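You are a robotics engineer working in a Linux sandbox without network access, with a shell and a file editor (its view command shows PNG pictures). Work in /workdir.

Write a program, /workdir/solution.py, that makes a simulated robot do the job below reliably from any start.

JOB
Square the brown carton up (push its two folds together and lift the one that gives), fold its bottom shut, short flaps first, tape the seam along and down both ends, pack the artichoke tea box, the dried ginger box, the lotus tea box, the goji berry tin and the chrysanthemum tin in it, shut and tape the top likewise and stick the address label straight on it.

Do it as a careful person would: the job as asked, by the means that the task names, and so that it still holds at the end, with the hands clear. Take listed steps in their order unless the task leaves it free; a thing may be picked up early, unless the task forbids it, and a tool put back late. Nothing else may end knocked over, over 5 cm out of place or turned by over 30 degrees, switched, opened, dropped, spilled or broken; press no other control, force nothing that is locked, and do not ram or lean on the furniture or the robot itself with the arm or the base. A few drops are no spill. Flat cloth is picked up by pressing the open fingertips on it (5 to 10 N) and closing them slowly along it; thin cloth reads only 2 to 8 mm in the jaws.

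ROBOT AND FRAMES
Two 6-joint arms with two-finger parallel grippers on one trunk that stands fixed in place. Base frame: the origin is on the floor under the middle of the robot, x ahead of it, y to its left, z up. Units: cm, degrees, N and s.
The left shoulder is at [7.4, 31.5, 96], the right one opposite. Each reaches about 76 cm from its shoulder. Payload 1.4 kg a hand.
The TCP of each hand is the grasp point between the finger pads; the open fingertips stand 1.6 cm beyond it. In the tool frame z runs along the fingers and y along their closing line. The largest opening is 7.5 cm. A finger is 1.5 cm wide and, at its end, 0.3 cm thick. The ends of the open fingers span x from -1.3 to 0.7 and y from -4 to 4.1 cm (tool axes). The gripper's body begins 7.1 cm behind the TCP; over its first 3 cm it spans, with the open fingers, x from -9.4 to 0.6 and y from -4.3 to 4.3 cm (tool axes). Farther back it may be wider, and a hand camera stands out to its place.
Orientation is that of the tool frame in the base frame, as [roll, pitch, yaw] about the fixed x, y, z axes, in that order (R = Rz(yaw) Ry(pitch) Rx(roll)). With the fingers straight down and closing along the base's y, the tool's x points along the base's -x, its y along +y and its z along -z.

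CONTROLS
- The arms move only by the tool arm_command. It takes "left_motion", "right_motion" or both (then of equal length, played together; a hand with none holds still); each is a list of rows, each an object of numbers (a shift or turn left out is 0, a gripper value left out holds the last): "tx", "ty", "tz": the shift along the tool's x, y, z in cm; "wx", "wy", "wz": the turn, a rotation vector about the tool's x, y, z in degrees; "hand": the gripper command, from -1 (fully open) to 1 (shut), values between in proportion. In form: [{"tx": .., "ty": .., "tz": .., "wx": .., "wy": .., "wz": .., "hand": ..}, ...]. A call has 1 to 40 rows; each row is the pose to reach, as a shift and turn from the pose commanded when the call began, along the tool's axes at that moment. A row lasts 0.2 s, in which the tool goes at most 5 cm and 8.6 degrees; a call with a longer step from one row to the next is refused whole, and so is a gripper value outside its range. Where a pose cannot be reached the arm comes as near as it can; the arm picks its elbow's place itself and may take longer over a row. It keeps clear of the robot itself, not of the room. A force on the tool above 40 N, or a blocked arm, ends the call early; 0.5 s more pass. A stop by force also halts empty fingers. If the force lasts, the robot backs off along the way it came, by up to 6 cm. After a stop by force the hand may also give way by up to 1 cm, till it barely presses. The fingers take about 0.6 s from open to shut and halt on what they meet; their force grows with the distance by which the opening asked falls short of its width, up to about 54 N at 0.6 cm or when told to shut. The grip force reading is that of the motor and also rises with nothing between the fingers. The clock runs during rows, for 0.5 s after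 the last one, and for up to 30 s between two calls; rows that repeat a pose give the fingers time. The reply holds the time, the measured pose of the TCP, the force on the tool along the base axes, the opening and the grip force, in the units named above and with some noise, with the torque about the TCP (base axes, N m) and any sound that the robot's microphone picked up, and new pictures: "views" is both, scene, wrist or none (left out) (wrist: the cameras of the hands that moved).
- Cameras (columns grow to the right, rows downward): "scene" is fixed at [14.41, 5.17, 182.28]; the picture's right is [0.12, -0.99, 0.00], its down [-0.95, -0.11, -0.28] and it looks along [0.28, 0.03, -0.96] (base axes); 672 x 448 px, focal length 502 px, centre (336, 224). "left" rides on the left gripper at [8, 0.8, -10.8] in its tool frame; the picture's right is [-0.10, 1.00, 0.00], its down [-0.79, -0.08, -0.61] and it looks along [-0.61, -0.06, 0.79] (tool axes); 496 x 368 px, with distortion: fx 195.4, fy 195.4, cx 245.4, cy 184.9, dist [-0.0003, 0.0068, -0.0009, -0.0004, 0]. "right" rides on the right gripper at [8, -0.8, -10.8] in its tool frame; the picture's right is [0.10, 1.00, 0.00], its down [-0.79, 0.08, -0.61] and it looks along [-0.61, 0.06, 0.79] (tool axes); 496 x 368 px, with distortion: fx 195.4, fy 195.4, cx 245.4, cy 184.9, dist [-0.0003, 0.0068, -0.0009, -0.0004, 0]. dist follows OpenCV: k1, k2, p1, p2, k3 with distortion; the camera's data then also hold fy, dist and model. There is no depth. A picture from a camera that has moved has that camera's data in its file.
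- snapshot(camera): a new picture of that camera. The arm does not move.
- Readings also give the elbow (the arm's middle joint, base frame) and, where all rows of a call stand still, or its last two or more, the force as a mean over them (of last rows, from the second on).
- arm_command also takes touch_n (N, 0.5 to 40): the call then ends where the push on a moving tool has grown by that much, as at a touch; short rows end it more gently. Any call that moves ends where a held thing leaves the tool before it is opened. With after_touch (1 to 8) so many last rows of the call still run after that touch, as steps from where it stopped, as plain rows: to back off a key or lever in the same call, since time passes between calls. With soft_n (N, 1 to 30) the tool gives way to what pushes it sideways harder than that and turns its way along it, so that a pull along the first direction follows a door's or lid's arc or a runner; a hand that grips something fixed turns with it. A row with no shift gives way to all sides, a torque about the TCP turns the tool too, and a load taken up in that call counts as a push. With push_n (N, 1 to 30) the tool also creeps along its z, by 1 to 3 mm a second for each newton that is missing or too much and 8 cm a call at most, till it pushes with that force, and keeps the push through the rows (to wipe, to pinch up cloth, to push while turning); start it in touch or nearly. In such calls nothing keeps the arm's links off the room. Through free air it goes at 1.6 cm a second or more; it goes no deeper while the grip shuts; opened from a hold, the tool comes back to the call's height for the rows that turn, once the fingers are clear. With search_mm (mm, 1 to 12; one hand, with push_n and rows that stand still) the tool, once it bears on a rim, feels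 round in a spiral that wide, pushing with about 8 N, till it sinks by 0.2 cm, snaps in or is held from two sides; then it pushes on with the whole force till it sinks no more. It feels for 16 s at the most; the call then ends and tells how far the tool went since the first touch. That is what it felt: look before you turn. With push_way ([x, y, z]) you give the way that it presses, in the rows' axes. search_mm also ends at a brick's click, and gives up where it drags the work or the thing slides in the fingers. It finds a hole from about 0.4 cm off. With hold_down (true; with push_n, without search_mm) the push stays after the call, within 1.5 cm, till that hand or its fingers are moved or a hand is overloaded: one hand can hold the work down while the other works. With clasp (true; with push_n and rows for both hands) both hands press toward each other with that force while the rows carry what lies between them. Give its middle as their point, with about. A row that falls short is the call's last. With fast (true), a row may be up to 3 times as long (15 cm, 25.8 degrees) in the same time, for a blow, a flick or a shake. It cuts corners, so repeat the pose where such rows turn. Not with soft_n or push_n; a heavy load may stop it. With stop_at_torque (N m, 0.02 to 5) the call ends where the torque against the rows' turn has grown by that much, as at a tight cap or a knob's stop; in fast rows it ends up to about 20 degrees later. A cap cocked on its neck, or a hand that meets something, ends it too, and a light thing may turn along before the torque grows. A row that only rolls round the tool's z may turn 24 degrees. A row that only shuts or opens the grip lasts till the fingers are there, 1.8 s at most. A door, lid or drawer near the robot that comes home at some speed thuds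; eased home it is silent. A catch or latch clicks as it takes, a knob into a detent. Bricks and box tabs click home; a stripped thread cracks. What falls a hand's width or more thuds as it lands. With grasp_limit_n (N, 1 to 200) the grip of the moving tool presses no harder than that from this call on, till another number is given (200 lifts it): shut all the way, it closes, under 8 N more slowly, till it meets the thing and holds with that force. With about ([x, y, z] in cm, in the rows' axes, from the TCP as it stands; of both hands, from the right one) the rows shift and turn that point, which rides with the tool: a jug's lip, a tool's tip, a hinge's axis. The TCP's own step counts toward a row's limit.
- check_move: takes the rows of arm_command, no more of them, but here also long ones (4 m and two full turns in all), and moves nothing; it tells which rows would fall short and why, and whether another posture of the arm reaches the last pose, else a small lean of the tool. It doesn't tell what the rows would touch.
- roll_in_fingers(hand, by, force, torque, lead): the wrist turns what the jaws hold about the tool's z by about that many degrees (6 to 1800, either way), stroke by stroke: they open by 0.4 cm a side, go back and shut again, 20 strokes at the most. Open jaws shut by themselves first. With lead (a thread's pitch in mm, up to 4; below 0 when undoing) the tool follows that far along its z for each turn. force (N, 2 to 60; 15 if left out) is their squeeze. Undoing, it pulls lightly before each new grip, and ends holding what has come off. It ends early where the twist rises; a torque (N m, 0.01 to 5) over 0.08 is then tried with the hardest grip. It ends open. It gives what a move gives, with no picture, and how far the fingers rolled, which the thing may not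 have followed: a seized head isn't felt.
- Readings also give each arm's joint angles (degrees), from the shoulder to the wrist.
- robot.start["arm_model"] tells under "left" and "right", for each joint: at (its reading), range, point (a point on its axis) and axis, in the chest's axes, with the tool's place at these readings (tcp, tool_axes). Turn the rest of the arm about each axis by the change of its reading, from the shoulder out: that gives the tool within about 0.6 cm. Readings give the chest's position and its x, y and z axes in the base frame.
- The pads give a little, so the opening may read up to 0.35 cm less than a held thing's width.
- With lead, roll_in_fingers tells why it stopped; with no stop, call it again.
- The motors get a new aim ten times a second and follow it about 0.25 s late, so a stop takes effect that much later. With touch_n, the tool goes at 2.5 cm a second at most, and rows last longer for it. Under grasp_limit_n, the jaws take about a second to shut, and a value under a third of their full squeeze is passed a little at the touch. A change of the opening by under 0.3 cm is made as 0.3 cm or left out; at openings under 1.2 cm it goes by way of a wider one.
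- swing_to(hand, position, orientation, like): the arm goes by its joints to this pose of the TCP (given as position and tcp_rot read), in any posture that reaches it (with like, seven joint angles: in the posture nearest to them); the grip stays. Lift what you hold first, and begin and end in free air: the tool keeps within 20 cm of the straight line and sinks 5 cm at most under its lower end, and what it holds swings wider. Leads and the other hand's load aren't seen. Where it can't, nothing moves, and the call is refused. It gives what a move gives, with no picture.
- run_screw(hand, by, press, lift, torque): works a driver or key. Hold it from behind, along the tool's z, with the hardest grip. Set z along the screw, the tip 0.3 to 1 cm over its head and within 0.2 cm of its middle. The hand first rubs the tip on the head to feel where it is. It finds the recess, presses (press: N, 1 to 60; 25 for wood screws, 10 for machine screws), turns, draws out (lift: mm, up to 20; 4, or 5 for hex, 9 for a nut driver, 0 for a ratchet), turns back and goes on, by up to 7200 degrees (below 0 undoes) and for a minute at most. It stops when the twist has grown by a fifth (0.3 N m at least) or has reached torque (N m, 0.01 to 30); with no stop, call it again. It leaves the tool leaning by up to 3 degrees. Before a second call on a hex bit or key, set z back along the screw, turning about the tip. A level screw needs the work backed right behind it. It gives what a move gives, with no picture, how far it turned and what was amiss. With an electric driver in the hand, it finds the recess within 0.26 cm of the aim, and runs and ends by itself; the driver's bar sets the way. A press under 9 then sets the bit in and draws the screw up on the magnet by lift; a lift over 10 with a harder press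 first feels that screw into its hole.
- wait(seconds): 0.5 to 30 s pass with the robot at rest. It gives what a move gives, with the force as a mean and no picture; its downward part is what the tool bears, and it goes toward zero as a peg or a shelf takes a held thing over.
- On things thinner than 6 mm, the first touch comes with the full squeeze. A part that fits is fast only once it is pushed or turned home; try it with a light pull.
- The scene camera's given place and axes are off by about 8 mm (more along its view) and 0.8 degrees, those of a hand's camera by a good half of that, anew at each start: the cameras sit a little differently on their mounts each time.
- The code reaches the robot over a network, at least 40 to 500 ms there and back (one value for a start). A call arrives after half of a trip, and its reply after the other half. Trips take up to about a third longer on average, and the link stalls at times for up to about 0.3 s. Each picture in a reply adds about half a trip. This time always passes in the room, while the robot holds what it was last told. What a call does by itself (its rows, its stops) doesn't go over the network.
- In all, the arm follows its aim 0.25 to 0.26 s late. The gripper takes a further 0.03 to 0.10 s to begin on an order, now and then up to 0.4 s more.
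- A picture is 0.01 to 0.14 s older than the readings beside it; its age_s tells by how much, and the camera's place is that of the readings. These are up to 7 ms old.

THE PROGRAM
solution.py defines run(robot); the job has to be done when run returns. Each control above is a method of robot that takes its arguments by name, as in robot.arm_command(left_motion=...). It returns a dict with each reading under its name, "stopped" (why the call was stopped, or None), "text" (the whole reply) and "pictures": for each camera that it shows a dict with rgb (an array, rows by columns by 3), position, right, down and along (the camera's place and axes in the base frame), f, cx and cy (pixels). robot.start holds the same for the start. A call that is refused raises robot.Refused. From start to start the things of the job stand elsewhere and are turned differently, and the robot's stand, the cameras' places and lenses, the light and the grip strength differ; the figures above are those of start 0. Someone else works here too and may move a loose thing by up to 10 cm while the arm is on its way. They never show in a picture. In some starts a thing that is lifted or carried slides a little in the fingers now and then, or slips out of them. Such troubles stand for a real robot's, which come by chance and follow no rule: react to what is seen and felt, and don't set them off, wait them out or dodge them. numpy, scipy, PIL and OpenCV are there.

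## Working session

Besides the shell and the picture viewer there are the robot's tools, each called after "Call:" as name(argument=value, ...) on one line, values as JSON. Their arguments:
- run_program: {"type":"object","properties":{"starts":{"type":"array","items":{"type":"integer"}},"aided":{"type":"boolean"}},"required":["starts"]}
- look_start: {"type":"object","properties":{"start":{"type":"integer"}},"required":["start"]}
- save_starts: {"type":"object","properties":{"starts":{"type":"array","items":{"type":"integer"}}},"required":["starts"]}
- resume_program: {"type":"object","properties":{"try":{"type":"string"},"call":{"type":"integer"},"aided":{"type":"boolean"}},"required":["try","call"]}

Start 0 reads:
clock: 0.0
left_position: [20.93, 51.45, 99.61]
left_tcp_rot: [179.2, -0.2, -179.9]
left_wrist_force: [1.2, -0.1, 0.2]
left_ft_torque: [0.01, 0.01, 0.0]
left_width: 7.5
left_grip_force: 0.0
left_joint angles: [-47.6, 3.2, 0.0, 97.7, 78.6, 90.8, -47.5]
left_elbow: [8.39, 32.61, 122.39]
right_position: [29.76, -40.05, 95.47]
right_tcp_rot: [-179.4, -0.4, 179.9]
right_wrist_force: [0.2, -0.5, 0.2]
right_ft_torque: [0.0, 0.01, -0.03]
right_width: 7.5
right_grip_force: 0.0
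right_joint angles: [-19.2, 6.3, 0.0, 103.8, 70.1, 90.7, -19.1]
right_elbow: [10.59, -31.61, 122.2]
chest position: [-0.01, 0.01, 96.0]
chest axes: [[1.0, -0.0004, 0.0], [0.0004, 1.0, 0.0], [0.0, 0.0, 1.0]]
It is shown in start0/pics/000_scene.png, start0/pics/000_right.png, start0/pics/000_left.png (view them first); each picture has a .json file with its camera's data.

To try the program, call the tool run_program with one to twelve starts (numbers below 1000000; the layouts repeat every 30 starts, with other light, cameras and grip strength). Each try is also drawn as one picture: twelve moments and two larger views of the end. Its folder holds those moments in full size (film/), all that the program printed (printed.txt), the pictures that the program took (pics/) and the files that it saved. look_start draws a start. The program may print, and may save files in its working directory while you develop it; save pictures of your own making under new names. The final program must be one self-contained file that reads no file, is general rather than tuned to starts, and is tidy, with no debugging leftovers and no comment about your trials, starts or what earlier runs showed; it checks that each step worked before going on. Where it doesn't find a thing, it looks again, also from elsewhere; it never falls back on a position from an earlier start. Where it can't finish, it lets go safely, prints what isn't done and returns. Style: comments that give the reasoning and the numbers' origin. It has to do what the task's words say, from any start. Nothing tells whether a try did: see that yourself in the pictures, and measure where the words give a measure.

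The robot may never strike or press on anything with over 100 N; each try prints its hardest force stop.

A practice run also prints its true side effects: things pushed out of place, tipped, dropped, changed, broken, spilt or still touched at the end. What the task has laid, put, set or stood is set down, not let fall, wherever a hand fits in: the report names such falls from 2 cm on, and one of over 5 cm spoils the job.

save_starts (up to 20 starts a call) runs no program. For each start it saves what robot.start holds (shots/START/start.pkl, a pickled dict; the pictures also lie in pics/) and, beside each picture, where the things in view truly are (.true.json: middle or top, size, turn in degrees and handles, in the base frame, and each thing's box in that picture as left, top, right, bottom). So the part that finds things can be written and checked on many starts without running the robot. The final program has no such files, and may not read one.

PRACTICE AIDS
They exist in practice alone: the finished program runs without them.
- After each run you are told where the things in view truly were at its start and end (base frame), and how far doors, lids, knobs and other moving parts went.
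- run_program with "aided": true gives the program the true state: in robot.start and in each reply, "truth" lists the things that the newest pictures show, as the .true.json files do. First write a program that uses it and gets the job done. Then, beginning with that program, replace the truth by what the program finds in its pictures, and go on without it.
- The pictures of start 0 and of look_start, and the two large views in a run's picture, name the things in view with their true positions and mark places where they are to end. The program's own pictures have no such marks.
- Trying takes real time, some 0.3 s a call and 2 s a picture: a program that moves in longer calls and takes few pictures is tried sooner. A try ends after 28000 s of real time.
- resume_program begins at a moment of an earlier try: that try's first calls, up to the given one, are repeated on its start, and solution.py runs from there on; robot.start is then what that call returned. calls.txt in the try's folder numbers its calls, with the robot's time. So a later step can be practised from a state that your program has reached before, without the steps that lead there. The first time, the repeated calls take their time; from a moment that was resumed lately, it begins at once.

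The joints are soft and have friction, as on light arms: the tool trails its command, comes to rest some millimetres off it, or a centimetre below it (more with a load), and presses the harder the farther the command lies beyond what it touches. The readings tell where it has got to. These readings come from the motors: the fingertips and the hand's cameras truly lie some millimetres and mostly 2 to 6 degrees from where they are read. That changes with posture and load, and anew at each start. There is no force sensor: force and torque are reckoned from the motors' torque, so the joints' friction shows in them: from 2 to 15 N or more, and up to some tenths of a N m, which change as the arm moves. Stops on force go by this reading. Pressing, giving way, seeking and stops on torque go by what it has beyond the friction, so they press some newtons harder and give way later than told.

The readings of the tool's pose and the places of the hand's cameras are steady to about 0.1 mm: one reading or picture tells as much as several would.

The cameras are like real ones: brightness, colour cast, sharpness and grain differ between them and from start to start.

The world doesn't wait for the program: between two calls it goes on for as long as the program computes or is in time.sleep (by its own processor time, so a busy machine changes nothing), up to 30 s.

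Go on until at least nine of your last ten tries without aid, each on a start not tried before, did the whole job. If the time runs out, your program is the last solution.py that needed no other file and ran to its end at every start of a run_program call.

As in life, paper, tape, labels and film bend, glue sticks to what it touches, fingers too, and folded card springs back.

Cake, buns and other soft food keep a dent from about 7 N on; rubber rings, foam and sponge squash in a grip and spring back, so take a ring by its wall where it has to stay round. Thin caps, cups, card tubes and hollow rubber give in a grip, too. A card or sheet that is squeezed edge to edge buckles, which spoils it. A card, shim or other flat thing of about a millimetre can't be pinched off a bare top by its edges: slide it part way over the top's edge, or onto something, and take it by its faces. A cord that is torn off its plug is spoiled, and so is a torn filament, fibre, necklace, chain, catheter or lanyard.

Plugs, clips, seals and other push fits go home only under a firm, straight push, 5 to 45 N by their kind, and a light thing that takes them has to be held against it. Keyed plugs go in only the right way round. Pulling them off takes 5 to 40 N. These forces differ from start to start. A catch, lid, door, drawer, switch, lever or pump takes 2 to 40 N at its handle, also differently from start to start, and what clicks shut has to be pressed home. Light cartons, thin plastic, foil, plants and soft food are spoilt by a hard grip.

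```bash
cd /workdir; ls -laR . | head -50; cat start0/pics/*.json; nproc; free -g; python3 -c "import sys, cv2, numpy, scipy; print(sys.version, cv2.__version__, numpy.__version__, scipy.__version__)"
```

```text
.:
total 16
drwxr-xr-x  4 agent agent 4096 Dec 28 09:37 .
drwxr-xr-x 22 root  root  4096 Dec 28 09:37 ..
drwxr-xr-x  2 agent agent 4096 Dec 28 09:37 pics
drwxr-xr-x  3 agent agent 4096 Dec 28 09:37 start0

./pics:
total 8
drwxr-xr-x 2 agent agent 4096 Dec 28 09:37 .
drwxr-xr-x 4 agent agent 4096 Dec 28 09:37 ..

./start0:
total 12
drwxr-xr-x 3 agent agent 4096 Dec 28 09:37 .
drwxr-xr-x 4 agent agent 4096 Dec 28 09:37 ..
drwxr-xr-x 2 agent agent 4096 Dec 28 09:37 pics

./start0/pics:
total 1000
drwxr-xr-x 2 agent agent   4096 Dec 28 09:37 .
drwxr-xr-x 3 agent agent   4096 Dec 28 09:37 ..
-rw-r--r-- 1 agent agent    276 Jan  1  1970 000_left.json
-rw-r--r-- 1 agent agent 229104 Jan  1  1970 000_left.png
-rw-r--r-- 1 agent agent    277 Jan  1  1970 000_right.json
-rw-r--r-- 1 agent agent 287908 Jan  1  1970 000_right.png
-rw-r--r-- 1 agent agent    193 Jan  1  1970 000_scene.json
-rw-r--r-- 1 agent agent 482165 Jan  1  1970 000_scene.png
{"position": [12.96, 51.91, 110.47], "right": [0.0965, 0.9953, 0.014], "down": [0.7904, -0.0852, 0.6067], "along": [0.6049, -0.0475, -0.7949], "f": 195.4, "cx": 245.4, "cy": 184.9, "fy": 195.4, "dist": [-0.0003, 0.0068, -0.0009, -0.0004, 0], "model": "radial", "age_s": 0.087}{"position": [21.82, -40.64, 106.2], "right": [-0.0949, 0.9954, -0.0096], "down": [0.7919, 0.0813, 0.6052], "along": [0.6032, 0.0498, -0.7961], "f": 195.4, "cx": 245.4, "cy": 184.9, "fy": 195.4, "dist": [-0.0003, 0.0068, -0.0009, -0.0004, 0], "model": "radial", "age_s": 0.088}{"position": [14.41, 5.17, 182.28], "right": [0.1194, -0.9928, 0.0], "down": [-0.9534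, -0.1147, -0.279], "along": [0.277, 0.0333, -0.9603], "f": 502.0, "cx": 336.0, "cy": 224.0, "age_s": 0.087}2
               total        used        free      shared  buff/cache   available
Mem:               3           0           3           0           0           3
Swap:              0           0           0
3.13.15 (main, Aug  5 2026, 12:25:43) [GCC 15.3.0] 4.12.0 2.3.5 1.16.1
```

View /workdir/start0/pics/000_scene.png

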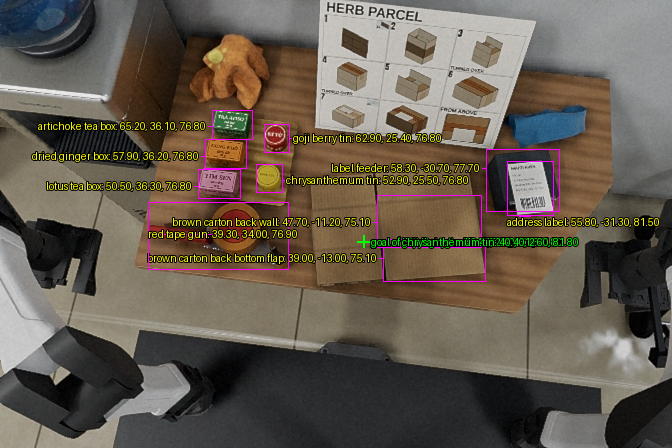

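View /workdir/start0/pics/000_right.png

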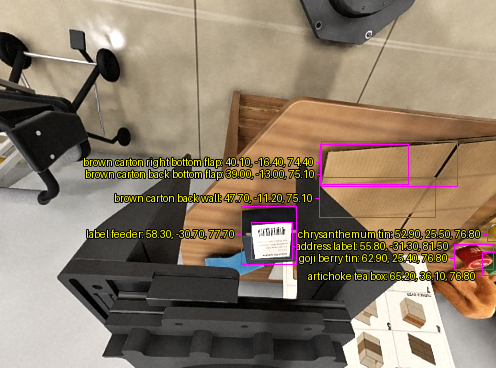

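View /workdir/start0/pics/000_left.png

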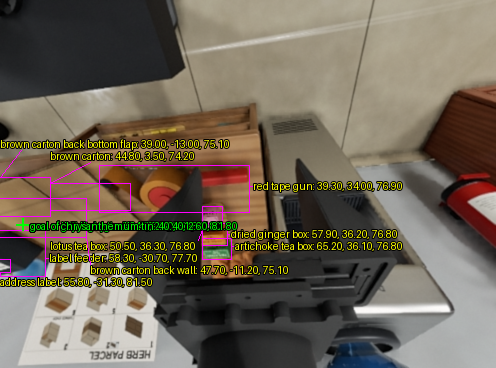

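Call:
save_starts(starts=[0,1,2,3,4,5,6,7,8,9,10,11,12,13,14,15,16,17,18,19])

```text
shots/0: start.pkl, pics/000_scene.true.json, pics/000_right.true.json, pics/000_left.true.json
shots/1: start.pkl, pics/000_scene.true.json, pics/000_right.true.json, pics/000_left.true.json
shots/2: start.pkl, pics/000_scene.true.json, pics/000_right.true.json, pics/000_left.true.json
shots/3: start.pkl, pics/000_scene.true.json, pics/000_right.true.json, pics/000_left.true.json
shots/4: start.pkl, pics/000_scene.true.json, pics/000_right.true.json, pics/000_left.true.json
shots/5: start.pkl, pics/000_scene.true.json, pics/000_right.true.json, pics/000_left.true.json
shots/6: start.pkl, pics/000_scene.true.json, pics/000_right.true.json, pics/000_left.true.json
shots/7: start.pkl, pics/000_scene.true.json, pics/000_right.true.json, pics/000_left.true.json
shots/8: start.pkl, pics/000_scene.true.json, pics/000_right.true.json, pics/000_left.true.json
shots/9: start.pkl, pics/000_scene.true.json, pics/000_right.true.json, pics/000_left.true.json
shots/10: start.pkl, pics/000_scene.true.json, pics/000_right.true.json, pics/000_left.true.json
shots/11: start.pkl, pics/000_scene.true.json, pics/000_right.true.json, pics/000_left.true.json
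shots/12: start.pkl, pics/000_scene.true.json, pics/000_right.true.json, pics/000_left.true.json
shots/13: start.pkl, pics/000_scene.true.json, pics/000_right.true.json, pics/000_left.true.json
shots/14: start.pkl, pics/000_scene.true.json, pics/000_right.true.json, pics/000_left.true.json
shots/15: start.pkl, pics/000_scene.true.json, pics/000_right.true.json, pics/000_left.true.json
shots/16: start.pkl, pics/000_scene.true.json, pics/000_right.true.json, pics/000_left.true.json
shots/17: start.pkl, pics/000_scene.true.json, pics/000_right.true.json, pics/000_left.true.json
shots/18: start.pkl, pics/000_scene.true.json, pics/000_right.true.json, pics/000_left.true.json
shots/19: start.pkl, pics/000_scene.true.json, pics/000_right.true.json, pics/000_left.true.json
```

```bash
cd /workdir; ls shots/0 shots/0/pics; python3 -c "
import json
d=json.load(open('shots/0/pics/000_scene.true.json'))
print(type(d))
for t in (d if isinstance(d,list) else d.items()): print(t)
"; python3 -c "
import pickle
s=pickle.load(open('shots/0/start.pkl','rb'))
for k,v in s.items():
    if k=='pictures':
        for c,p in v.items(): print(c,{a:(b.shape if a=='rgb' else b) for a,b in p.items()})
    else: print(k,':',v)
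"
```

```text
shots/0:
pics
start.pkl

shots/0/pics:
000_left.json
000_left.png
000_left.true.json
000_right.json
000_right.png
000_right.true.json
000_scene.json
000_scene.png
000_scene.true.json
<class 'dict'>
('time_s', 0.0)
('things', [{'name': 'brown carton', 'centre': [44.8, 3.5, 74.2], 'size': [22.0, 10.1, 0.4], 'yaw': -79.0, 'tilt': 0, 'foot_top_z': [74.0, 74.3]}, {'name': 'artichoke tea box', 'centre': [65.2, 36.1, 76.8], 'size': [7.8, 4.6, 4.0], 'yaw': -91.0, 'tilt': 0, 'foot_top_z': [74.8, 78.8], 'box': [212, 110, 252, 139]}, {'name': 'brown carton inside', 'top': [40.4, 2.6, 81.8], 'size': [20.8, 13.8], 'yaw': -79.0}, {'name': 'dried ginger box', 'centre': [57.9, 36.2, 76.8], 'size': [7.8, 4.6, 4.0], 'yaw': -91.0, 'tilt': 0, 'foot_top_z': [74.8, 78.8], 'box': [205, 139, 246, 168]}, {'name': 'lotus tea box', 'centre': [50.5, 36.3, 76.8], 'size': [7.8, 4.6, 4.0], 'yaw': -91.0, 'tilt': 0, 'foot_top_z': [74.8, 78.8], 'box': [198, 169, 240, 198]}, {'name': 'goji berry tin', 'centre': [62.9, 25.4, 76.8], 'size': [5.3, 5.3, 4.0], 'yaw': -91.0, 'tilt': 0, 'foot_top_z': [74.8, 78.8], 'box': [264, 124, 289, 152]}, {'name': 'chrysanthemum tin', 'centre': [52.9, 25.5, 76.8], 'size': [5.3, 5.3, 4.0], 'yaw': -91.0, 'tilt': 0, 'foot_top_z': [74.8, 78.8], 'box': [256, 164, 282, 192]}, {'name': 'address label', 'centre': [55.8, -31.3, 81.5], 'size': [7.6, 11.4, 0.0], 'yaw': -77.0, 'tilt': 0, 'foot_top_z': [81.4, 81.6], 'box': [507, 161, 553, 215]}, {'name': 'brown carton right bottom flap', 'centre': [40.1, -16.4, 74.4], 'handles': [[36.7, -14.6, 74.4]], 'moves': 'turns', 'axis': [-0.2, 0.98, -0.03], 'pivot': [43.9, -15.6, 74.4], 'now': -0.0, 'shut_open': [90.0, 0.0]}, {'name': 'brown carton back bottom flap', 'centre': [39.0, -13.0, 75.1], 'handles': [[36.8, -17.1, 75.1]],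 'moves': 'turns', 'axis': [0.2, -0.98, 0.0], 'pivot': [42.8, -12.2, 75.1], 'now': 0.0, 'shut_open': [90.0, 0.0], 'box': [383, 239, 485, 281]}, {'name': 'label feeder', 'centre': [58.3, -30.7, 77.7], 'size': [12.0, 11.8, 7.5], 'yaw': -77.0, 'tilt': 0, 'foot_top_z': [74.0, 81.5], 'box': [486, 149, 559, 211]}, {'name': 'red tape gun', 'centre': [39.3, 34.0, 76.9], 'size': [30.7, 12.5, 5.8], 'yaw': -90.0, 'tilt': 0, 'foot_top_z': [74.0, 79.8], 'handles': [[37.6, 43.4, 76.9]], 'box': [148, 202, 288, 269]}, {'name': 'brown carton back wall', 'centre': [47.7, -11.2, 75.1], 'moves': 'turns', 'axis': [-0.98, -0.2, 0.0], 'pivot': [49.9, -22.0, 74.9], 'now': 178.0, 'shut_open': [90.0, 0.0], 'box': [377, 195, 481, 247]}])
stopped : None
text : clock: 0.0
left_position: [20.93, 51.45, 99.61]
left_tcp_rot: [179.2, -0.2, -179.9]
left_wrist_force: [1.2, -0.1, 0.2]
left_ft_torque: [0.01, 0.01, 0.0]
left_width: 7.5
left_grip_force: 0.0
left_joint angles: [-47.6, 3.2, 0.0, 97.7, 78.6, 90.8, -47.5]
left_elbow: [8.39, 32.61, 122.39]
right_position: [29.76, -40.05, 95.47]
right_tcp_rot: [-179.4, -0.4, 179.9]
right_wrist_force: [0.2, -0.5, 0.2]
right_ft_torque: [0.0, 0.01, -0.03]
right_width: 7.5
right_grip_force: 0.0
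right_joint angles: [-19.2, 6.3, 0.0, 103.8, 70.1, 90.7, -19.1]
right_elbow: [10.59, -31.61, 122.2]
chest position: [-0.01, 0.01, 96.0]
chest axes: [[1.0, -0.0004, 0.0], [0.0004, 1.0, 0.0], [0.0, 0.0, 1.0]]
clock : 0.0
left_position : [20.93, 51.45, 99.61]
left_tcp_rot : [179.2, -0.2, -179.9]
left_wrist_force : [1.2, -0.1, 0.2]
left_ft_torque : [0.01, 0.01, 0.0]
left_width : 7.5
left_grip_force : 0.0
left_joint angles : [-47.6, 3.2, 0.0, 97.7, 78.6, 90.8, -47.5]
left_elbow : [8.39, 32.61, 122.39]
right_position : [29.76, -40.05, 95.47]
right_tcp_rot : [-179.4, -0.4, 179.9]
right_wrist_force : [0.2, -0.5, 0.2]
right_ft_torque : [0.0, 0.01, -0.03]
right_width : 7.5
right_grip_force : 0.0
right_joint angles : [-19.2, 6.3, 0.0, 103.8, 70.1, 90.7, -19.1]
right_elbow : [10.59, -31.61, 122.2]
chest position : [-0.01, 0.01, 96.0]
chest axes : [[1.0, -0.0004, 0.0], [0.0004, 1.0, 0.0], [0.0, 0.0, 1.0]]
scene {'position': array([ 14.41,   5.17, 182.28]), 'right': array([ 0.1194, -0.9928,  0.    ]), 'down': array([-0.9534, -0.1147, -0.279 ]), 'along': array([ 0.277 ,  0.0333, -0.9603]), 'f': 502.0, 'cx': 336.0, 'cy': 224.0, 'age_s': 0.087, 'rgb': (448, 672, 3)}
right {'position': array([ 21.82, -40.64, 106.2 ]), 'right': array([-0.0949,  0.9954, -0.0096]), 'down': array([0.7919, 0.0813, 0.6052]), 'along': array([ 0.6032,  0.0498, -0.7961]), 'f': 195.4, 'cx': 245.4, 'cy': 184.9, 'fy': 195.4, 'dist': array([-0.0003,  0.0068, -0.0009, -0.0004,  0.    ]), 'model': 'radial', 'age_s': 0.088, 'rgb': (368, 496, 3)}
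left {'position': array([ 12.96,  51.91, 110.47]), 'right': array([0.0965, 0.9953, 0.014 ]), 'down': array([ 0.7904, -0.0852,  0.6067]), 'along': array([ 0.6049, -0.0475, -0.7949]), 'f': 195.4, 'cx': 245.4, 'cy': 184.9, 'fy': 195.4, 'dist': array([-0.0003,  0.0068, -0.0009, -0.0004,  0.    ]), 'model': 'radial', 'age_s': 0.087, 'rgb': (368, 496, 3)}
arm_model : {'left': {'at': [-47.61, 3.22, 0.0, 97.68, 78.65, 90.75, -47.51], 'range': [[-148.0, 173.0], [-88.0, 118.0], [0.0, 0.0], [2.0, 175.0], [-88.0, 88.0], [2.0, 178.0], [-118.0, 118.0]], 'point': [[6.0, 30.0, -4.09], [7.35, 31.48, 0.0], [7.35, 31.48, 0.0], [8.35, 32.57, 26.36], [25.33, 51.18, 27.62], [28.03, 54.14, 20.25], [25.35, 51.28, 16.69]], 'axis': [[0.0, 0.0, -1.0], [-0.7386, 0.6741, 0.0], [0.0, 0.0, 0.0], [-0.7386, 0.6741, 0.0], [-0.7386, 0.6741, 0.0], [0.6741, 0.7386, 0.008], [0.0043, -0.0148, 0.9999]], 'slides': [False, False, False, False, False, False, False], 'tcp': [20.9, 51.46, 3.61], 'tool_axes': [[-1.0, -0.0019, 0.0043], [-0.0018, 0.9999, 0.0148], [-0.0043, 0.0148, -0.9999]]}, 'right': {'at': [-19.24, 6.32, 0.0, 103.76, 70.08, 90.67, -19.15], 'range': [[-148.0, 173.0], [-88.0, 118.0], [0.0, 0.0], [2.0, 175.0], [-88.0, 88.0], [2.0, 178.0], [-118.0, 118.0]], 'point': [[6.0, -30.0, -4.09], [7.89, -30.66, 0.0], [7.89, -30.66, 0.0], [10.63, -31.61, 26.24], [34.3, -39.88, 23.47], [38.01, -41.17, 16.05], [34.26, -39.91, 12.54]], 'axis': [[0.0, 0.0, 1.0], [0.3296, 0.9441, 0.0], [0.0, 0.0, 0.0], [0.3296, 0.9441, 0.0], [0.3296, 0.9441, 0.0], [-0.9441, 0.3296, 0.0028], [-0.0065, -0.0102, -0.9999]], 'slides': [False, False, False, False, False, False, False], 'tcp': [29.77, -40.03, -0.53], 'tool_axes': [[-1.0, 0.0017, 0.0065], [0.0016, 0.9999, -0.0102], [-0.0065, -0.0102, -0.9999]]}}
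```

Call:
save_starts(starts=[20,21,22,23,24,25,26,27,28,29])

```text
shots/20: start.pkl, pics/000_scene.true.json, pics/000_right.true.json, pics/000_left.true.json
shots/21: start.pkl, pics/000_scene.true.json, pics/000_right.true.json, pics/000_left.true.json
shots/22: start.pkl, pics/000_scene.true.json, pics/000_right.true.json, pics/000_left.true.json
shots/23: start.pkl, pics/000_scene.true.json, pics/000_right.true.json, pics/000_left.true.json
shots/24: start.pkl, pics/000_scene.true.json, pics/000_right.true.json, pics/000_left.true.json
shots/25: start.pkl, pics/000_scene.true.json, pics/000_right.true.json, pics/000_left.true.json
shots/26: start.pkl, pics/000_scene.true.json, pics/000_right.true.json, pics/000_left.true.json
shots/27: start.pkl, pics/000_scene.true.json, pics/000_right.true.json, pics/000_left.true.json
shots/28: start.pkl, pics/000_scene.true.json, pics/000_right.true.json, pics/000_left.true.json
shots/29: start.pkl, pics/000_scene.true.json, pics/000_right.true.json, pics/000_left.true.json
```

```bash
cd /workdir; mkdir -p tmp; cat > tmp/mont.py <<'E'
import cv2, numpy as np, sys
ims=[cv2.imread(f'shots/{i}/pics/000_scene.png') for i in range(30)]
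for k in range(0,30,6):
    rows=[np.hstack(ims[k+j*2:k+j*2+2]) for j in range(3)]
    cv2.imwrite(f'tmp/m{k//6}.png',np.vstack(rows))
im=ims[0]
cv2.imwrite('tmp/z0.png',cv2.resize(im[0:330,130:630],None,fx=3,fy=3,interpolation=cv2.INTER_CUBIC))
cv2.imwrite('tmp/z1.png',cv2.resize(im[0:160,305:545],None,fx=6,fy=6,interpolation=cv2.INTER_CUBIC))
E
python3 tmp/mont.py; python3 -c "
import json
d=json.load(open('shots/0/pics/000_scene.true.json'))
for k in d: print(k)
for c in ['left','right']:
  d=json.load(open(f'shots/0/pics/000_{c}.true.json'))
  for t in d['things']: print(c,t)
"
```

```text
time_s
things
left {'name': 'brown carton', 'centre': [44.8, 3.5, 74.2], 'size': [22.0, 10.1, 0.4], 'yaw': -79.0, 'tilt': 0, 'foot_top_z': [74.0, 74.3], 'box': [50, 183, 130, 210]}
left {'name': 'artichoke tea box', 'centre': [65.2, 36.1, 76.8], 'size': [7.8, 4.6, 4.0], 'yaw': -91.0, 'tilt': 0, 'foot_top_z': [74.8, 78.8], 'box': [202, 238, 231, 259]}
left {'name': 'brown carton inside', 'top': [40.4, 2.6, 81.8], 'size': [20.8, 13.8], 'yaw': -79.0}
left {'name': 'dried ginger box', 'centre': [57.9, 36.2, 76.8], 'size': [7.8, 4.6, 4.0], 'yaw': -91.0, 'tilt': 0, 'foot_top_z': [74.8, 78.8], 'box': [202, 223, 227, 245]}
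left {'name': 'lotus tea box', 'centre': [50.5, 36.3, 76.8], 'size': [7.8, 4.6, 4.0], 'yaw': -91.0, 'tilt': 0, 'foot_top_z': [74.8, 78.8], 'box': [202, 206, 222, 229]}
left {'name': 'goji berry tin', 'centre': [62.9, 25.4, 76.8], 'size': [5.3, 5.3, 4.0], 'yaw': -91.0, 'tilt': 0, 'foot_top_z': [74.8, 78.8]}
left {'name': 'chrysanthemum tin', 'centre': [52.9, 25.5, 76.8], 'size': [5.3, 5.3, 4.0], 'yaw': -91.0, 'tilt': 0, 'foot_top_z': [74.8, 78.8]}
left {'name': 'address label', 'centre': [55.8, -31.3, 81.5], 'size': [7.6, 11.4, 0.0], 'yaw': -77.0, 'tilt': 0, 'foot_top_z': [81.4, 81.6], 'box': [-9, 259, 10, 272]}
left {'name': 'brown carton right bottom flap', 'centre': [40.1, -16.4, 74.4], 'handles': [[36.7, -14.6, 74.4]], 'moves': 'turns', 'axis': [-0.2, 0.98, -0.03], 'pivot': [43.9, -15.6, 74.4], 'now': -0.0, 'shut_open': [90.0, 0.0]}
left {'name': 'brown carton back bottom flap', 'centre': [39.0, -13.0, 75.1], 'handles': [[36.8, -17.1, 75.1]], 'moves': 'turns', 'axis': [0.2, -0.98, 0.0], 'pivot': [42.8, -12.2, 75.1], 'now': 0.0, 'shut_open': [90.0, 0.0], 'box': [-8, 177, 50, 216]}
left {'name': 'label feeder', 'centre': [58.3, -30.7, 77.7], 'size': [12.0, 11.8, 7.5], 'yaw': -77.0, 'tilt': 0, 'foot_top_z': [74.0, 81.5], 'box': [-9, 230, 45, 276]}
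left {'name': 'red tape gun', 'centre': [39.3, 34.0, 76.9], 'size': [30.7, 12.5, 5.8], 'yaw': -90.0, 'tilt': 0, 'foot_top_z': [74.0, 79.8], 'handles': [[37.6, 43.4, 76.9]], 'box': [99, 165, 249, 212]}
left {'name': 'brown carton back wall', 'centre': [47.7, -11.2, 75.1], 'moves': 'turns', 'axis': [-0.98, -0.2, 0.0], 'pivot': [49.9, -22.0, 74.9], 'now': 178.0, 'shut_open': [90.0, 0.0], 'box': [-8, 198, 86, 237]}
right {'name': 'brown carton', 'centre': [44.8, 3.5, 74.2], 'size': [22.0, 10.1, 0.4], 'yaw': -79.0, 'tilt': 0, 'foot_top_z': [74.0, 74.3]}
right {'name': 'artichoke tea box', 'centre': [65.2, 36.1, 76.8], 'size': [7.8, 4.6, 4.0], 'yaw': -91.0, 'tilt': 0, 'foot_top_z': [74.8, 78.8], 'box': [482, 252, 499, 275]}
right {'name': 'brown carton inside', 'top': [40.4, 2.6, 81.8], 'size': [20.8, 13.8], 'yaw': -79.0}
right {'name': 'dried ginger box', 'centre': [57.9, 36.2, 76.8], 'size': [7.8, 4.6, 4.0], 'yaw': -91.0, 'tilt': 0, 'foot_top_z': [74.8, 78.8]}
right {'name': 'lotus tea box', 'centre': [50.5, 36.3, 76.8], 'size': [7.8, 4.6, 4.0], 'yaw': -91.0, 'tilt': 0, 'foot_top_z': [74.8, 78.8]}
right {'name': 'goji berry tin', 'centre': [62.9, 25.4, 76.8], 'size': [5.3, 5.3, 4.0], 'yaw': -91.0, 'tilt': 0, 'foot_top_z': [74.8, 78.8], 'box': [454, 244, 493, 269]}
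right {'name': 'chrysanthemum tin', 'centre': [52.9, 25.5, 76.8], 'size': [5.3, 5.3, 4.0], 'yaw': -91.0, 'tilt': 0, 'foot_top_z': [74.8, 78.8], 'box': [487, 223, 498, 241]}
right {'name': 'address label', 'centre': [55.8, -31.3, 81.5], 'size': [7.6, 11.4, 0.0], 'yaw': -77.0, 'tilt': 0, 'foot_top_z': [81.4, 81.6], 'box': [251, 222, 292, 259]}
right {'name': 'brown carton right bottom flap', 'centre': [40.1, -16.4, 74.4], 'handles': [[36.7, -14.6, 74.4]], 'moves': 'turns', 'axis': [-0.2, 0.98, -0.03], 'pivot': [43.9, -15.6, 74.4], 'now': -0.0, 'shut_open': [90.0, 0.0], 'box': [320, 144, 408, 184]}
right {'name': 'brown carton back bottom flap', 'centre': [39.0, -13.0, 75.1], 'handles': [[36.8, -17.1, 75.1]], 'moves': 'turns', 'axis': [0.2, -0.98, 0.0], 'pivot': [42.8, -12.2, 75.1], 'now': 0.0, 'shut_open': [90.0, 0.0], 'box': [321, 141, 457, 186]}
right {'name': 'label feeder', 'centre': [58.3, -30.7, 77.7], 'size': [12.0, 11.8, 7.5], 'yaw': -77.0, 'tilt': 0, 'foot_top_z': [74.0, 81.5], 'box': [241, 206, 296, 264]}
right {'name': 'red tape gun', 'centre': [39.3, 34.0, 76.9], 'size': [30.7, 12.5, 5.8], 'yaw': -90.0, 'tilt': 0, 'foot_top_z': [74.0, 79.8], 'handles': [[37.6, 43.4, 76.9]]}
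right {'name': 'brown carton back wall', 'centre': [47.7, -11.2, 75.1], 'moves': 'turns', 'axis': [-0.98, -0.2, 0.0], 'pivot': [49.9, -22.0, 74.9], 'now': 178.0, 'shut_open': [90.0, 0.0], 'box': [319, 177, 435, 217]}
```

View /workdir/tmp/z0.png

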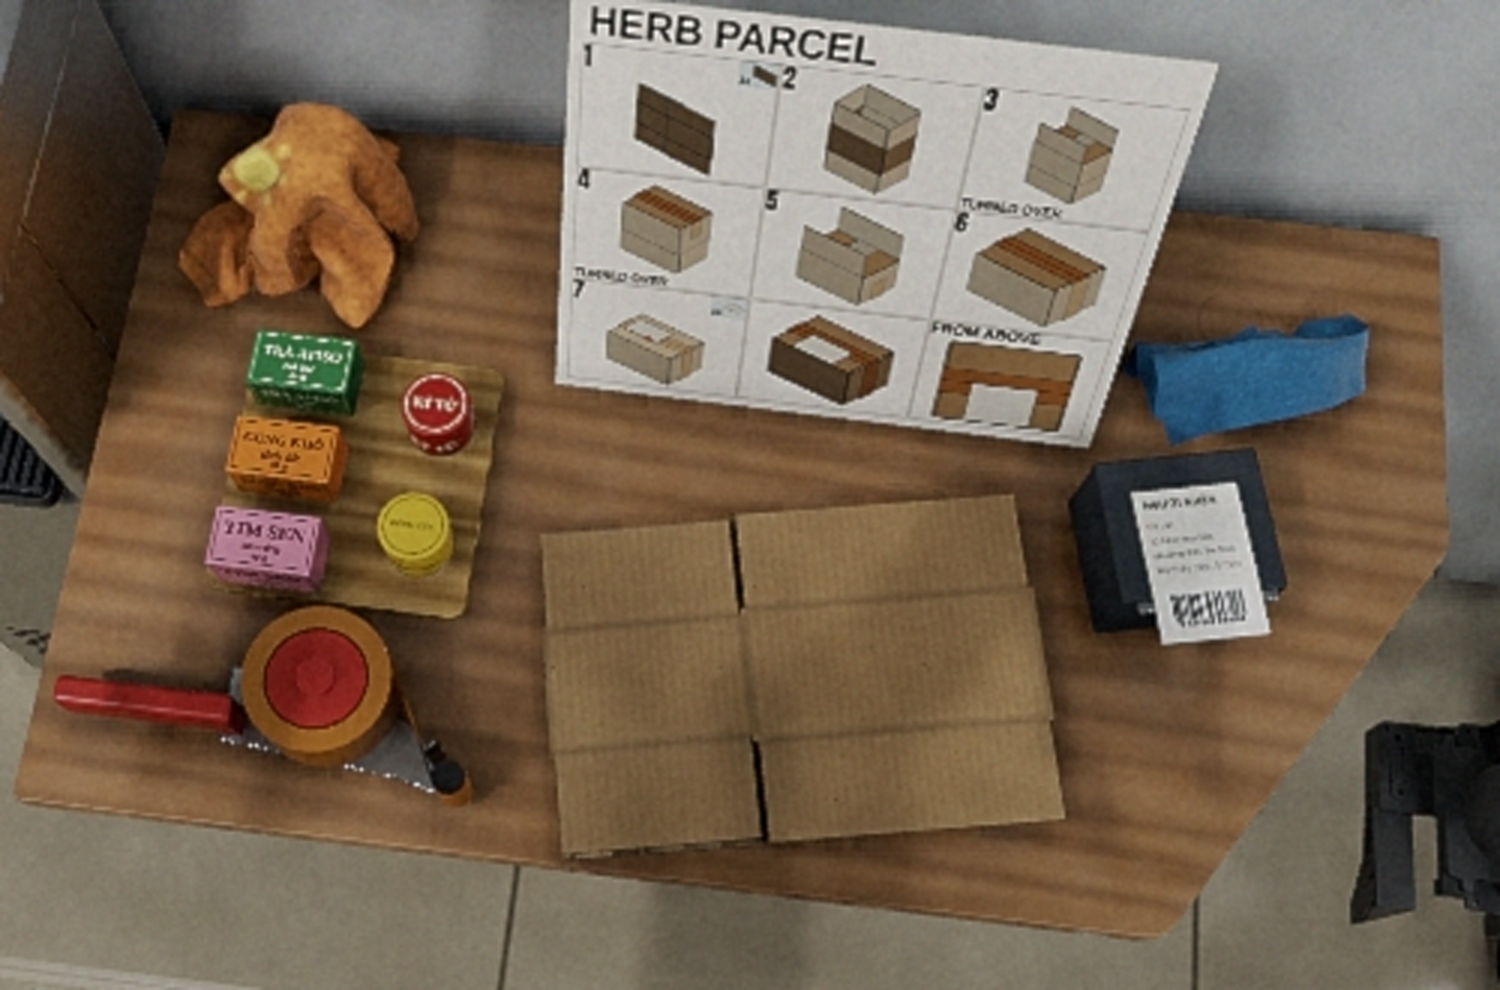

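View /workdir/tmp/z1.png

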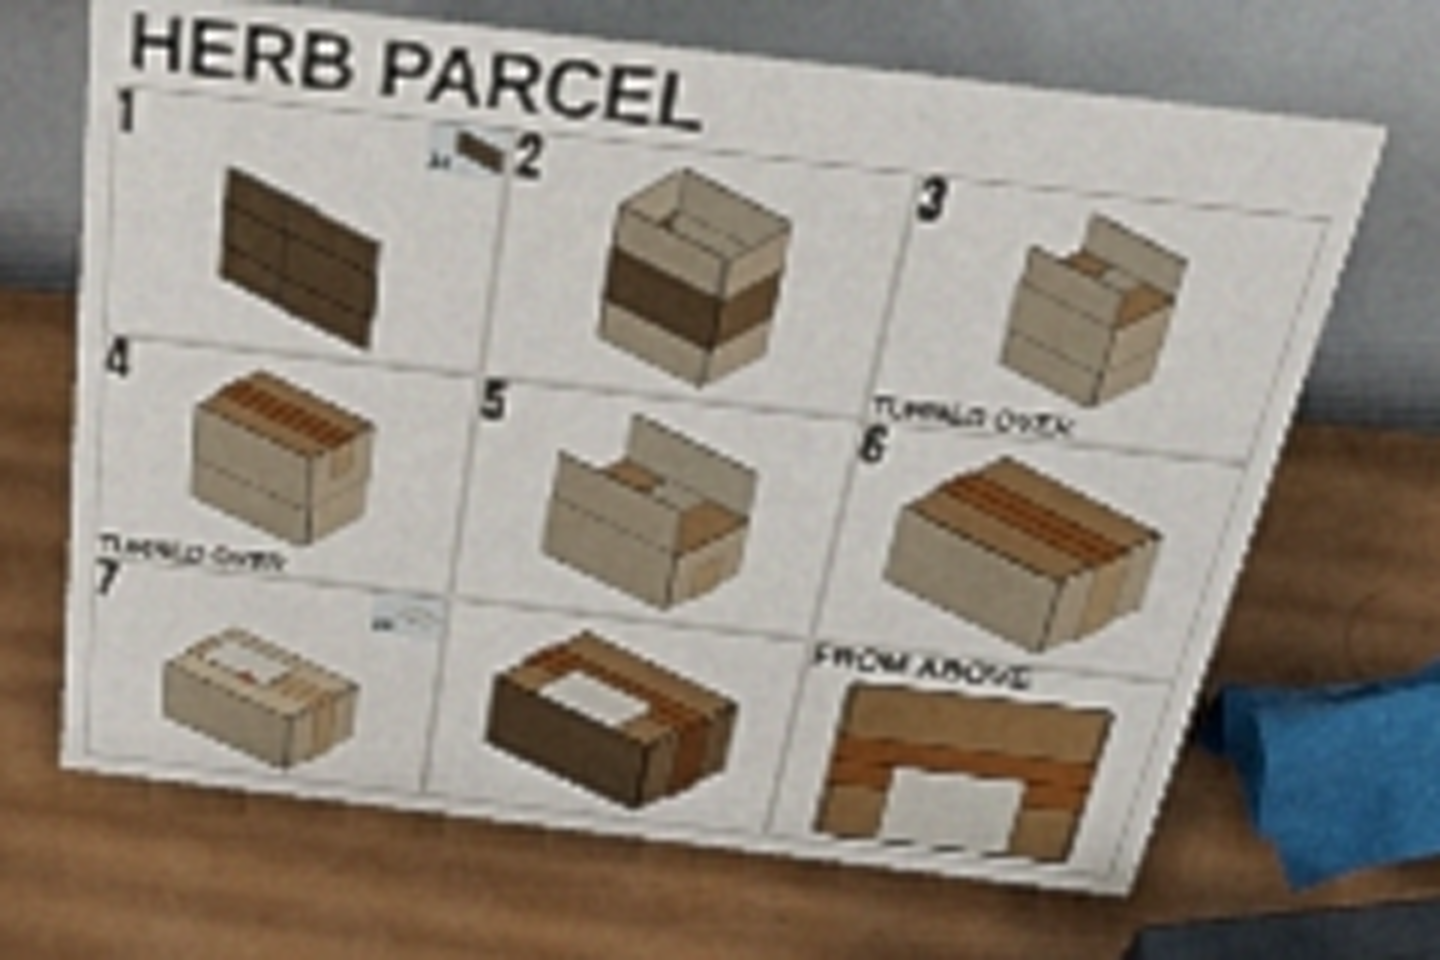

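View /workdir/tmp/m0.png

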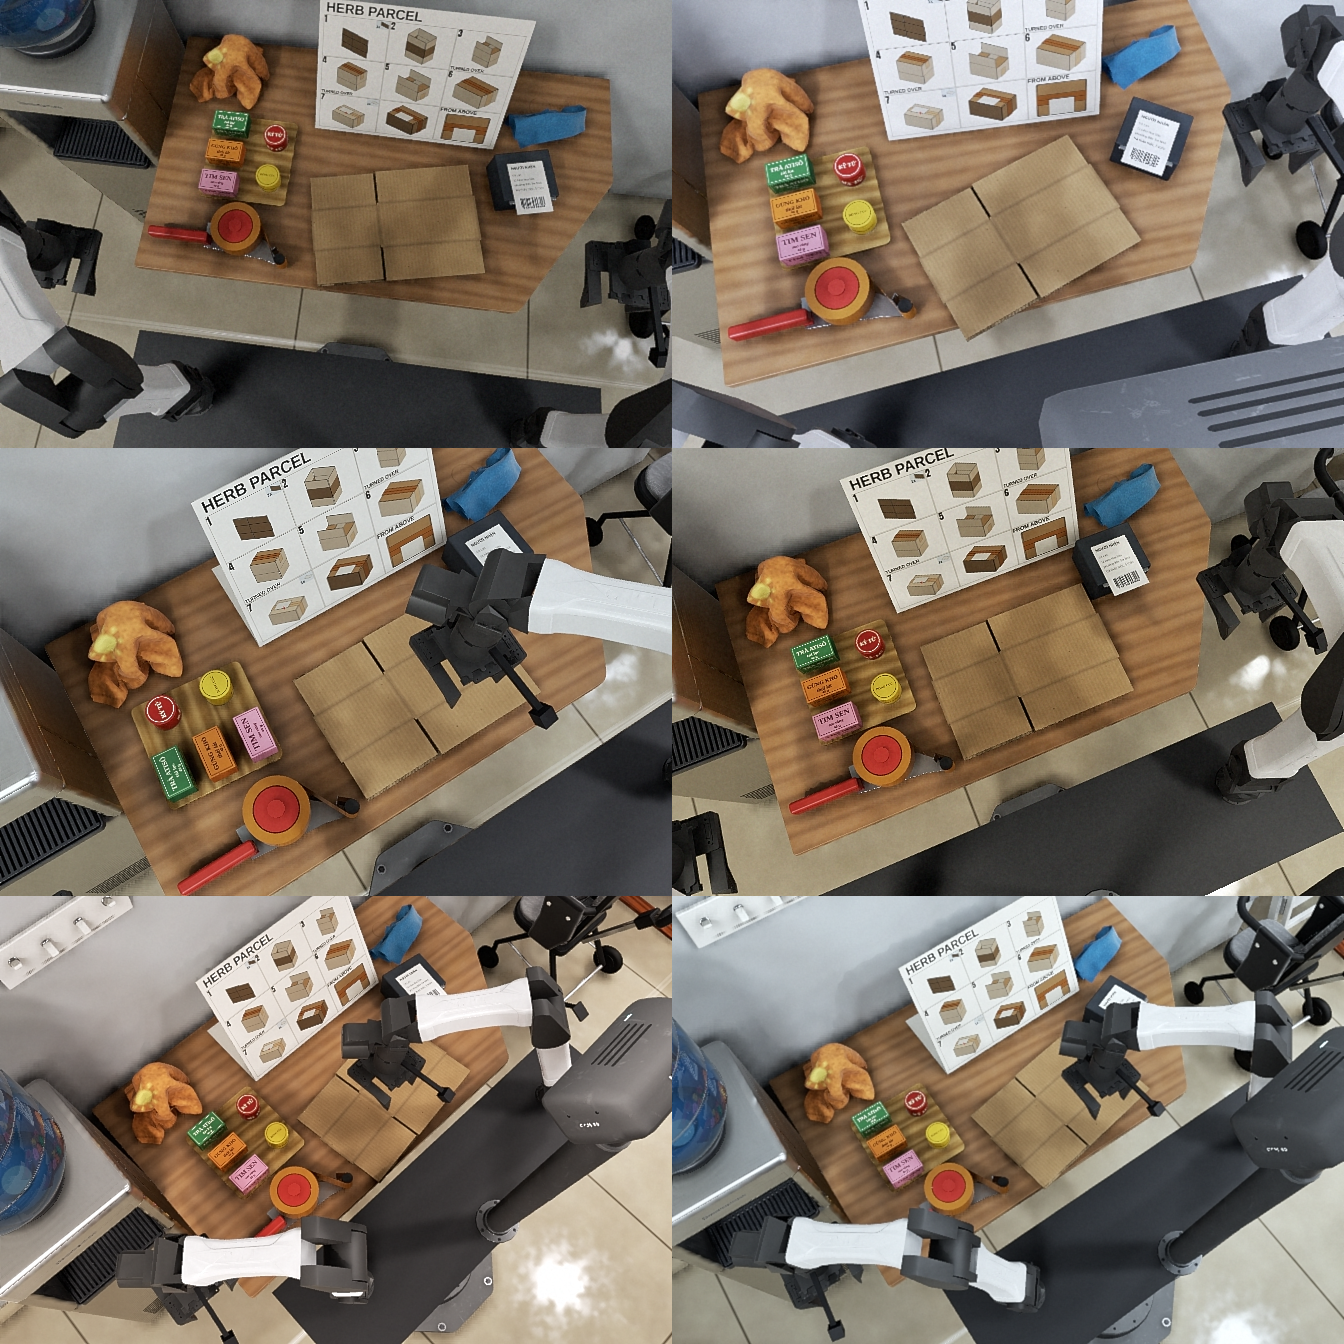

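```bash
cd /workdir; cat > tmp/stats.py <<'E'
import json,pickle,numpy as np
for i in range(30):
    T={}
    for c in ['scene','left','right']:
        for t in json.load(open(f'shots/{i}/pics/000_{c}.true.json'))['things']: T.setdefault(t['name'],t)
    s=pickle.load(open(f'shots/{i}/start.pkl','rb'))
    def f(n):
        t=T.get(n)
        if not t: return '-'
        return '%5.1f %5.1f %4.1f y%4d'%(*t['centre'],t['yaw'])
    p=s['pictures']['scene']
    print(i,'C',f('brown carton'),T['brown carton']['size'],'|G',f('red tape gun'),'|L',f('address label'),'|F',f('label feeder'),'|lot',f('lotus tea box'),'|cam',p['position'].round(0),p['f'], s['chest position'])
print()
for i in range(30):
    s=pickle.load(open(f'shots/{i}/start.pkl','rb'))
    print(i,s['left_position'],s['left_tcp_rot'],s['right_position'],s['right_tcp_rot'], s['pictures']['left']['f'], s['pictures']['scene'].get('dist'))
names=set()
for i in range(30):
    for c in ['scene','left','right']:
        for t in json.load(open(f'shots/{i}/pics/000_{c}.true.json'))['things']: names.add((t['name'],str(t.get('size'))))
for n in sorted(names): print(n)
E
python3 tmp/stats.py
```

```text
0 C  44.8   3.5 74.2 y -79 [22.0, 10.1, 0.4] |G  39.3  34.0 76.9 y -90 |L  55.8 -31.3 81.5 y -77 |F  58.3 -30.7 77.7 y -77 |lot  50.5  36.3 76.8 y -91 |cam [ 14.   5. 182.] 502.0 [-0.01, 0.01, 96.0]
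1 C  36.8   4.4 74.2 y -75 [22.0, 10.1, 0.4] |G  34.3  34.0 76.9 y -90 |L  47.1 -29.7 81.5 y-127 |F  49.2 -31.3 77.7 y-127 |lot  45.3  35.5 76.8 y -89 |cam [  2.  10. 178.] 593.1 [0.0, 0.01, 96.01]
2 C  41.8   1.0 74.2 y -90 [22.0, 10.1, 0.4] |G - |L  52.7 -31.5 81.5 y -90 |F - |lot  48.4  22.2 76.8 y  -5 |cam [ 18.  24. 181.] 615.4 [-0.01, 0.0, 95.99]
3 C  41.8   1.0 74.2 y -90 [22.0, 10.1, 0.4] |G  34.3  29.0 76.9 y -90 |L  52.7 -31.5 81.5 y -90 |F  55.3 -31.5 77.7 y -90 |lot  45.2  31.5 76.8 y -90 |cam [ 13.   9. 182.] 555.7 [0.0, -0.02, 96.0]
4 C  33.2   0.4 74.2 y -82 [22.0, 10.1, 0.4] |G - |L  46.9 -31.6 81.5 y -98 |F - |lot  40.4  30.1 76.8 y -88 |cam [ -0.  41. 209.] 606.3 [-0.01, -0.0, 96.01]
5 C  38.2   3.7 74.2 y -80 [22.0, 10.1, 0.4] |G - |L  49.2 -30.4 81.5 y -70 |F - |lot  45.2  36.5 76.8 y -90 |cam [ -4.  43. 209.] 615.4 [0.0, 0.0, 96.0]
6 C  35.6   7.3 74.2 y -83 [22.0, 10.1, 0.4] |G - |L  45.5 -26.2 81.5 y -78 |F - |lot  40.2  41.5 76.8 y -90 |cam [ 10.  35. 178.] 615.4 [0.01, 0.01, 95.98]
7 C  31.1   0.5 74.2 y -84 [22.0, 10.1, 0.4] |G - |L  41.8 -35.3 81.5 y -66 |F - |lot  40.2  31.5 76.8 y -90 |cam [ -8.  25. 210.] 615.4 [0.01, -0.01, 96.0]
8 C  46.8   6.0 74.2 y -90 [22.0, 10.1, 0.4] |G  39.3  34.0 76.9 y -90 |L  56.0 -27.0 81.5 y -74 |F  58.5 -26.3 77.7 y -74 |lot  50.2  36.5 76.8 y -90 |cam [-10.  71. 195.] 615.4 [0.01, -0.02, 96.0]
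9 C  42.3  -0.9 74.2 y -78 [22.0, 10.1, 0.4] |G - |L  55.1 -32.6 81.5 y -81 |F - |lot  50.2  31.5 76.8 y -90 |cam [ 22.  13. 183.] 539.9 [-0.01, 0.01, 95.99]
10 C  46.8   6.0 74.2 y -90 [22.0, 10.1, 0.4] |G  39.3  34.0 76.9 y -90 |L  57.7 -26.5 81.5 y -90 |F - |lot  50.2  36.5 76.8 y -90 |cam [ 25.  19. 181.] 553.6 [0.0, 0.01, 95.99]
11 C  44.3  10.1 74.2 y -81 [22.0, 10.1, 0.4] |G  39.3  39.0 76.9 y -90 |L  52.4 -26.5 81.5 y -69 |F - |lot  50.2  41.5 76.8 y -90 |cam [ 21.  21. 181.] 572.9 [-0.0, -0.0, 95.99]
12 C  46.8   1.1 74.2 y -90 [22.0, 10.1, 0.4] |G  39.3  29.0 76.9 y -90 |L  57.6 -30.8 81.5 y -84 |F - |lot  50.2  31.5 76.8 y -90 |cam [ 23.  37. 177.] 522.7 [0.01, -0.0, 96.0]
13 C  31.6   4.8 74.2 y -83 [22.0, 10.1, 0.4] |G - |L  45.8 -30.6 81.5 y -83 |F - |lot  40.5  35.2 76.8 y -91 |cam [ 10.  21. 179.] 557.4 [0.01, -0.0, 96.01]
14 C  41.4   4.6 74.2 y -88 [22.0, 10.1, 0.4] |G - |L  55.2 -31.2 81.5 y -78 |F - |lot  50.2  36.5 76.8 y -90 |cam [ 10.  35. 213.] 615.4 [0.01, 0.0, 96.01]
15 C  39.7   0.4 74.2 y -84 [22.0, 10.1, 0.4] |G  34.4  29.2 76.9 y -90 |L  47.9 -36.7 81.5 y -66 |F  50.3 -35.6 77.7 y -66 |lot  45.2  31.5 76.8 y -90 |cam [ 12.   9. 184.] 560.7 [0.02, -0.02, 96.0]
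16 C  46.8  11.0 74.2 y -90 [22.0, 10.1, 0.4] |G  39.3  39.0 76.9 y -90 |L  57.7 -21.5 81.5 y -90 |F  60.3 -21.5 77.7 y -90 |lot  50.2  41.5 76.8 y -90 |cam [ 13.  -9. 182.] 522.5 [0.02, -0.0, 96.0]
17 C  41.7  -3.0 74.2 y -88 [22.0, 10.1, 0.4] |G  34.3  25.3 76.9 y -90 |L  45.3 -36.8 81.5 y -85 |F  47.9 -36.6 77.7 y -85 |lot  45.2  26.5 76.8 y -90 |cam [ 10.  27. 179.] 549.2 [0.0, -0.0, 95.98]
18 C  48.4  -0.9 74.2 y -85 [22.0, 10.1, 0.4] |G  44.3  29.0 76.9 y -90 |L  56.6 -35.2 81.5 y-116 |F  58.9 -36.3 77.7 y-116 |lot  55.2  31.5 76.8 y -90 |cam [ 24.  28. 185.] 561.2 [0.01, -0.01, 95.99]
19 C  41.6  -0.1 74.2 y -81 [22.0, 10.1, 0.4] |G  38.8  30.2 76.9 y -91 |L  52.9 -33.4 81.5 y-113 |F  55.3 -34.5 77.7 y-113 |lot  50.4  30.1 76.8 y -88 |cam [ 10.  11. 181.] 583.8 [0.0, -0.02, 95.98]
20 C  40.3  -2.7 74.2 y -88 [22.0, 10.1, 0.4] |G - |L  49.8 -36.2 81.5 y -78 |F - |lot  45.2  31.5 76.8 y -90 |cam [ 12.  11. 183.] 615.4 [-0.01, 0.01, 96.0]
21 C  36.4   4.1 74.2 y -84 [22.0, 10.1, 0.4] |G - |L  44.5 -27.7 81.5 y -93 |F - |lot  40.2  36.5 76.8 y -90 |cam [  3.  26. 174.] 615.4 [-0.0, 0.01, 96.02]
22 C  41.8  11.0 74.2 y -90 [22.0, 10.1, 0.4] |G  34.3  39.0 76.9 y -90 |L  52.7 -21.5 81.5 y -90 |F  55.3 -21.5 77.7 y -90 |lot  45.2  41.5 76.8 y -90 |cam [ 11.  12. 181.] 576.6 [-0.01, 0.01, 95.99]
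23 C  41.0  -0.1 74.2 y -75 [22.0, 10.1, 0.4] |G  34.3  29.0 76.9 y -90 |L  51.3 -31.3 81.5 y -85 |F  53.9 -31.1 77.7 y -85 |lot  45.2  30.4 76.8 y -90 |cam [  2.  22. 179.] 573.9 [-0.02, -0.01, 95.99]Traceback (most recent call last):
  File "/workdir/tmp/stats.py", line 12, in <module>
    print(i,'C',f('brown carton'),T['brown carton']['size'],'|G',f('red tape gun'),'|L',f('address label'),'|F',f('label feeder'),'|lot',f('lotus tea box'),'|cam',p['position'].round(0),p['f'], s['chest position'])
                                  ~^^^^^^^^^^^^^^^^
KeyError: 'brown carton'
```

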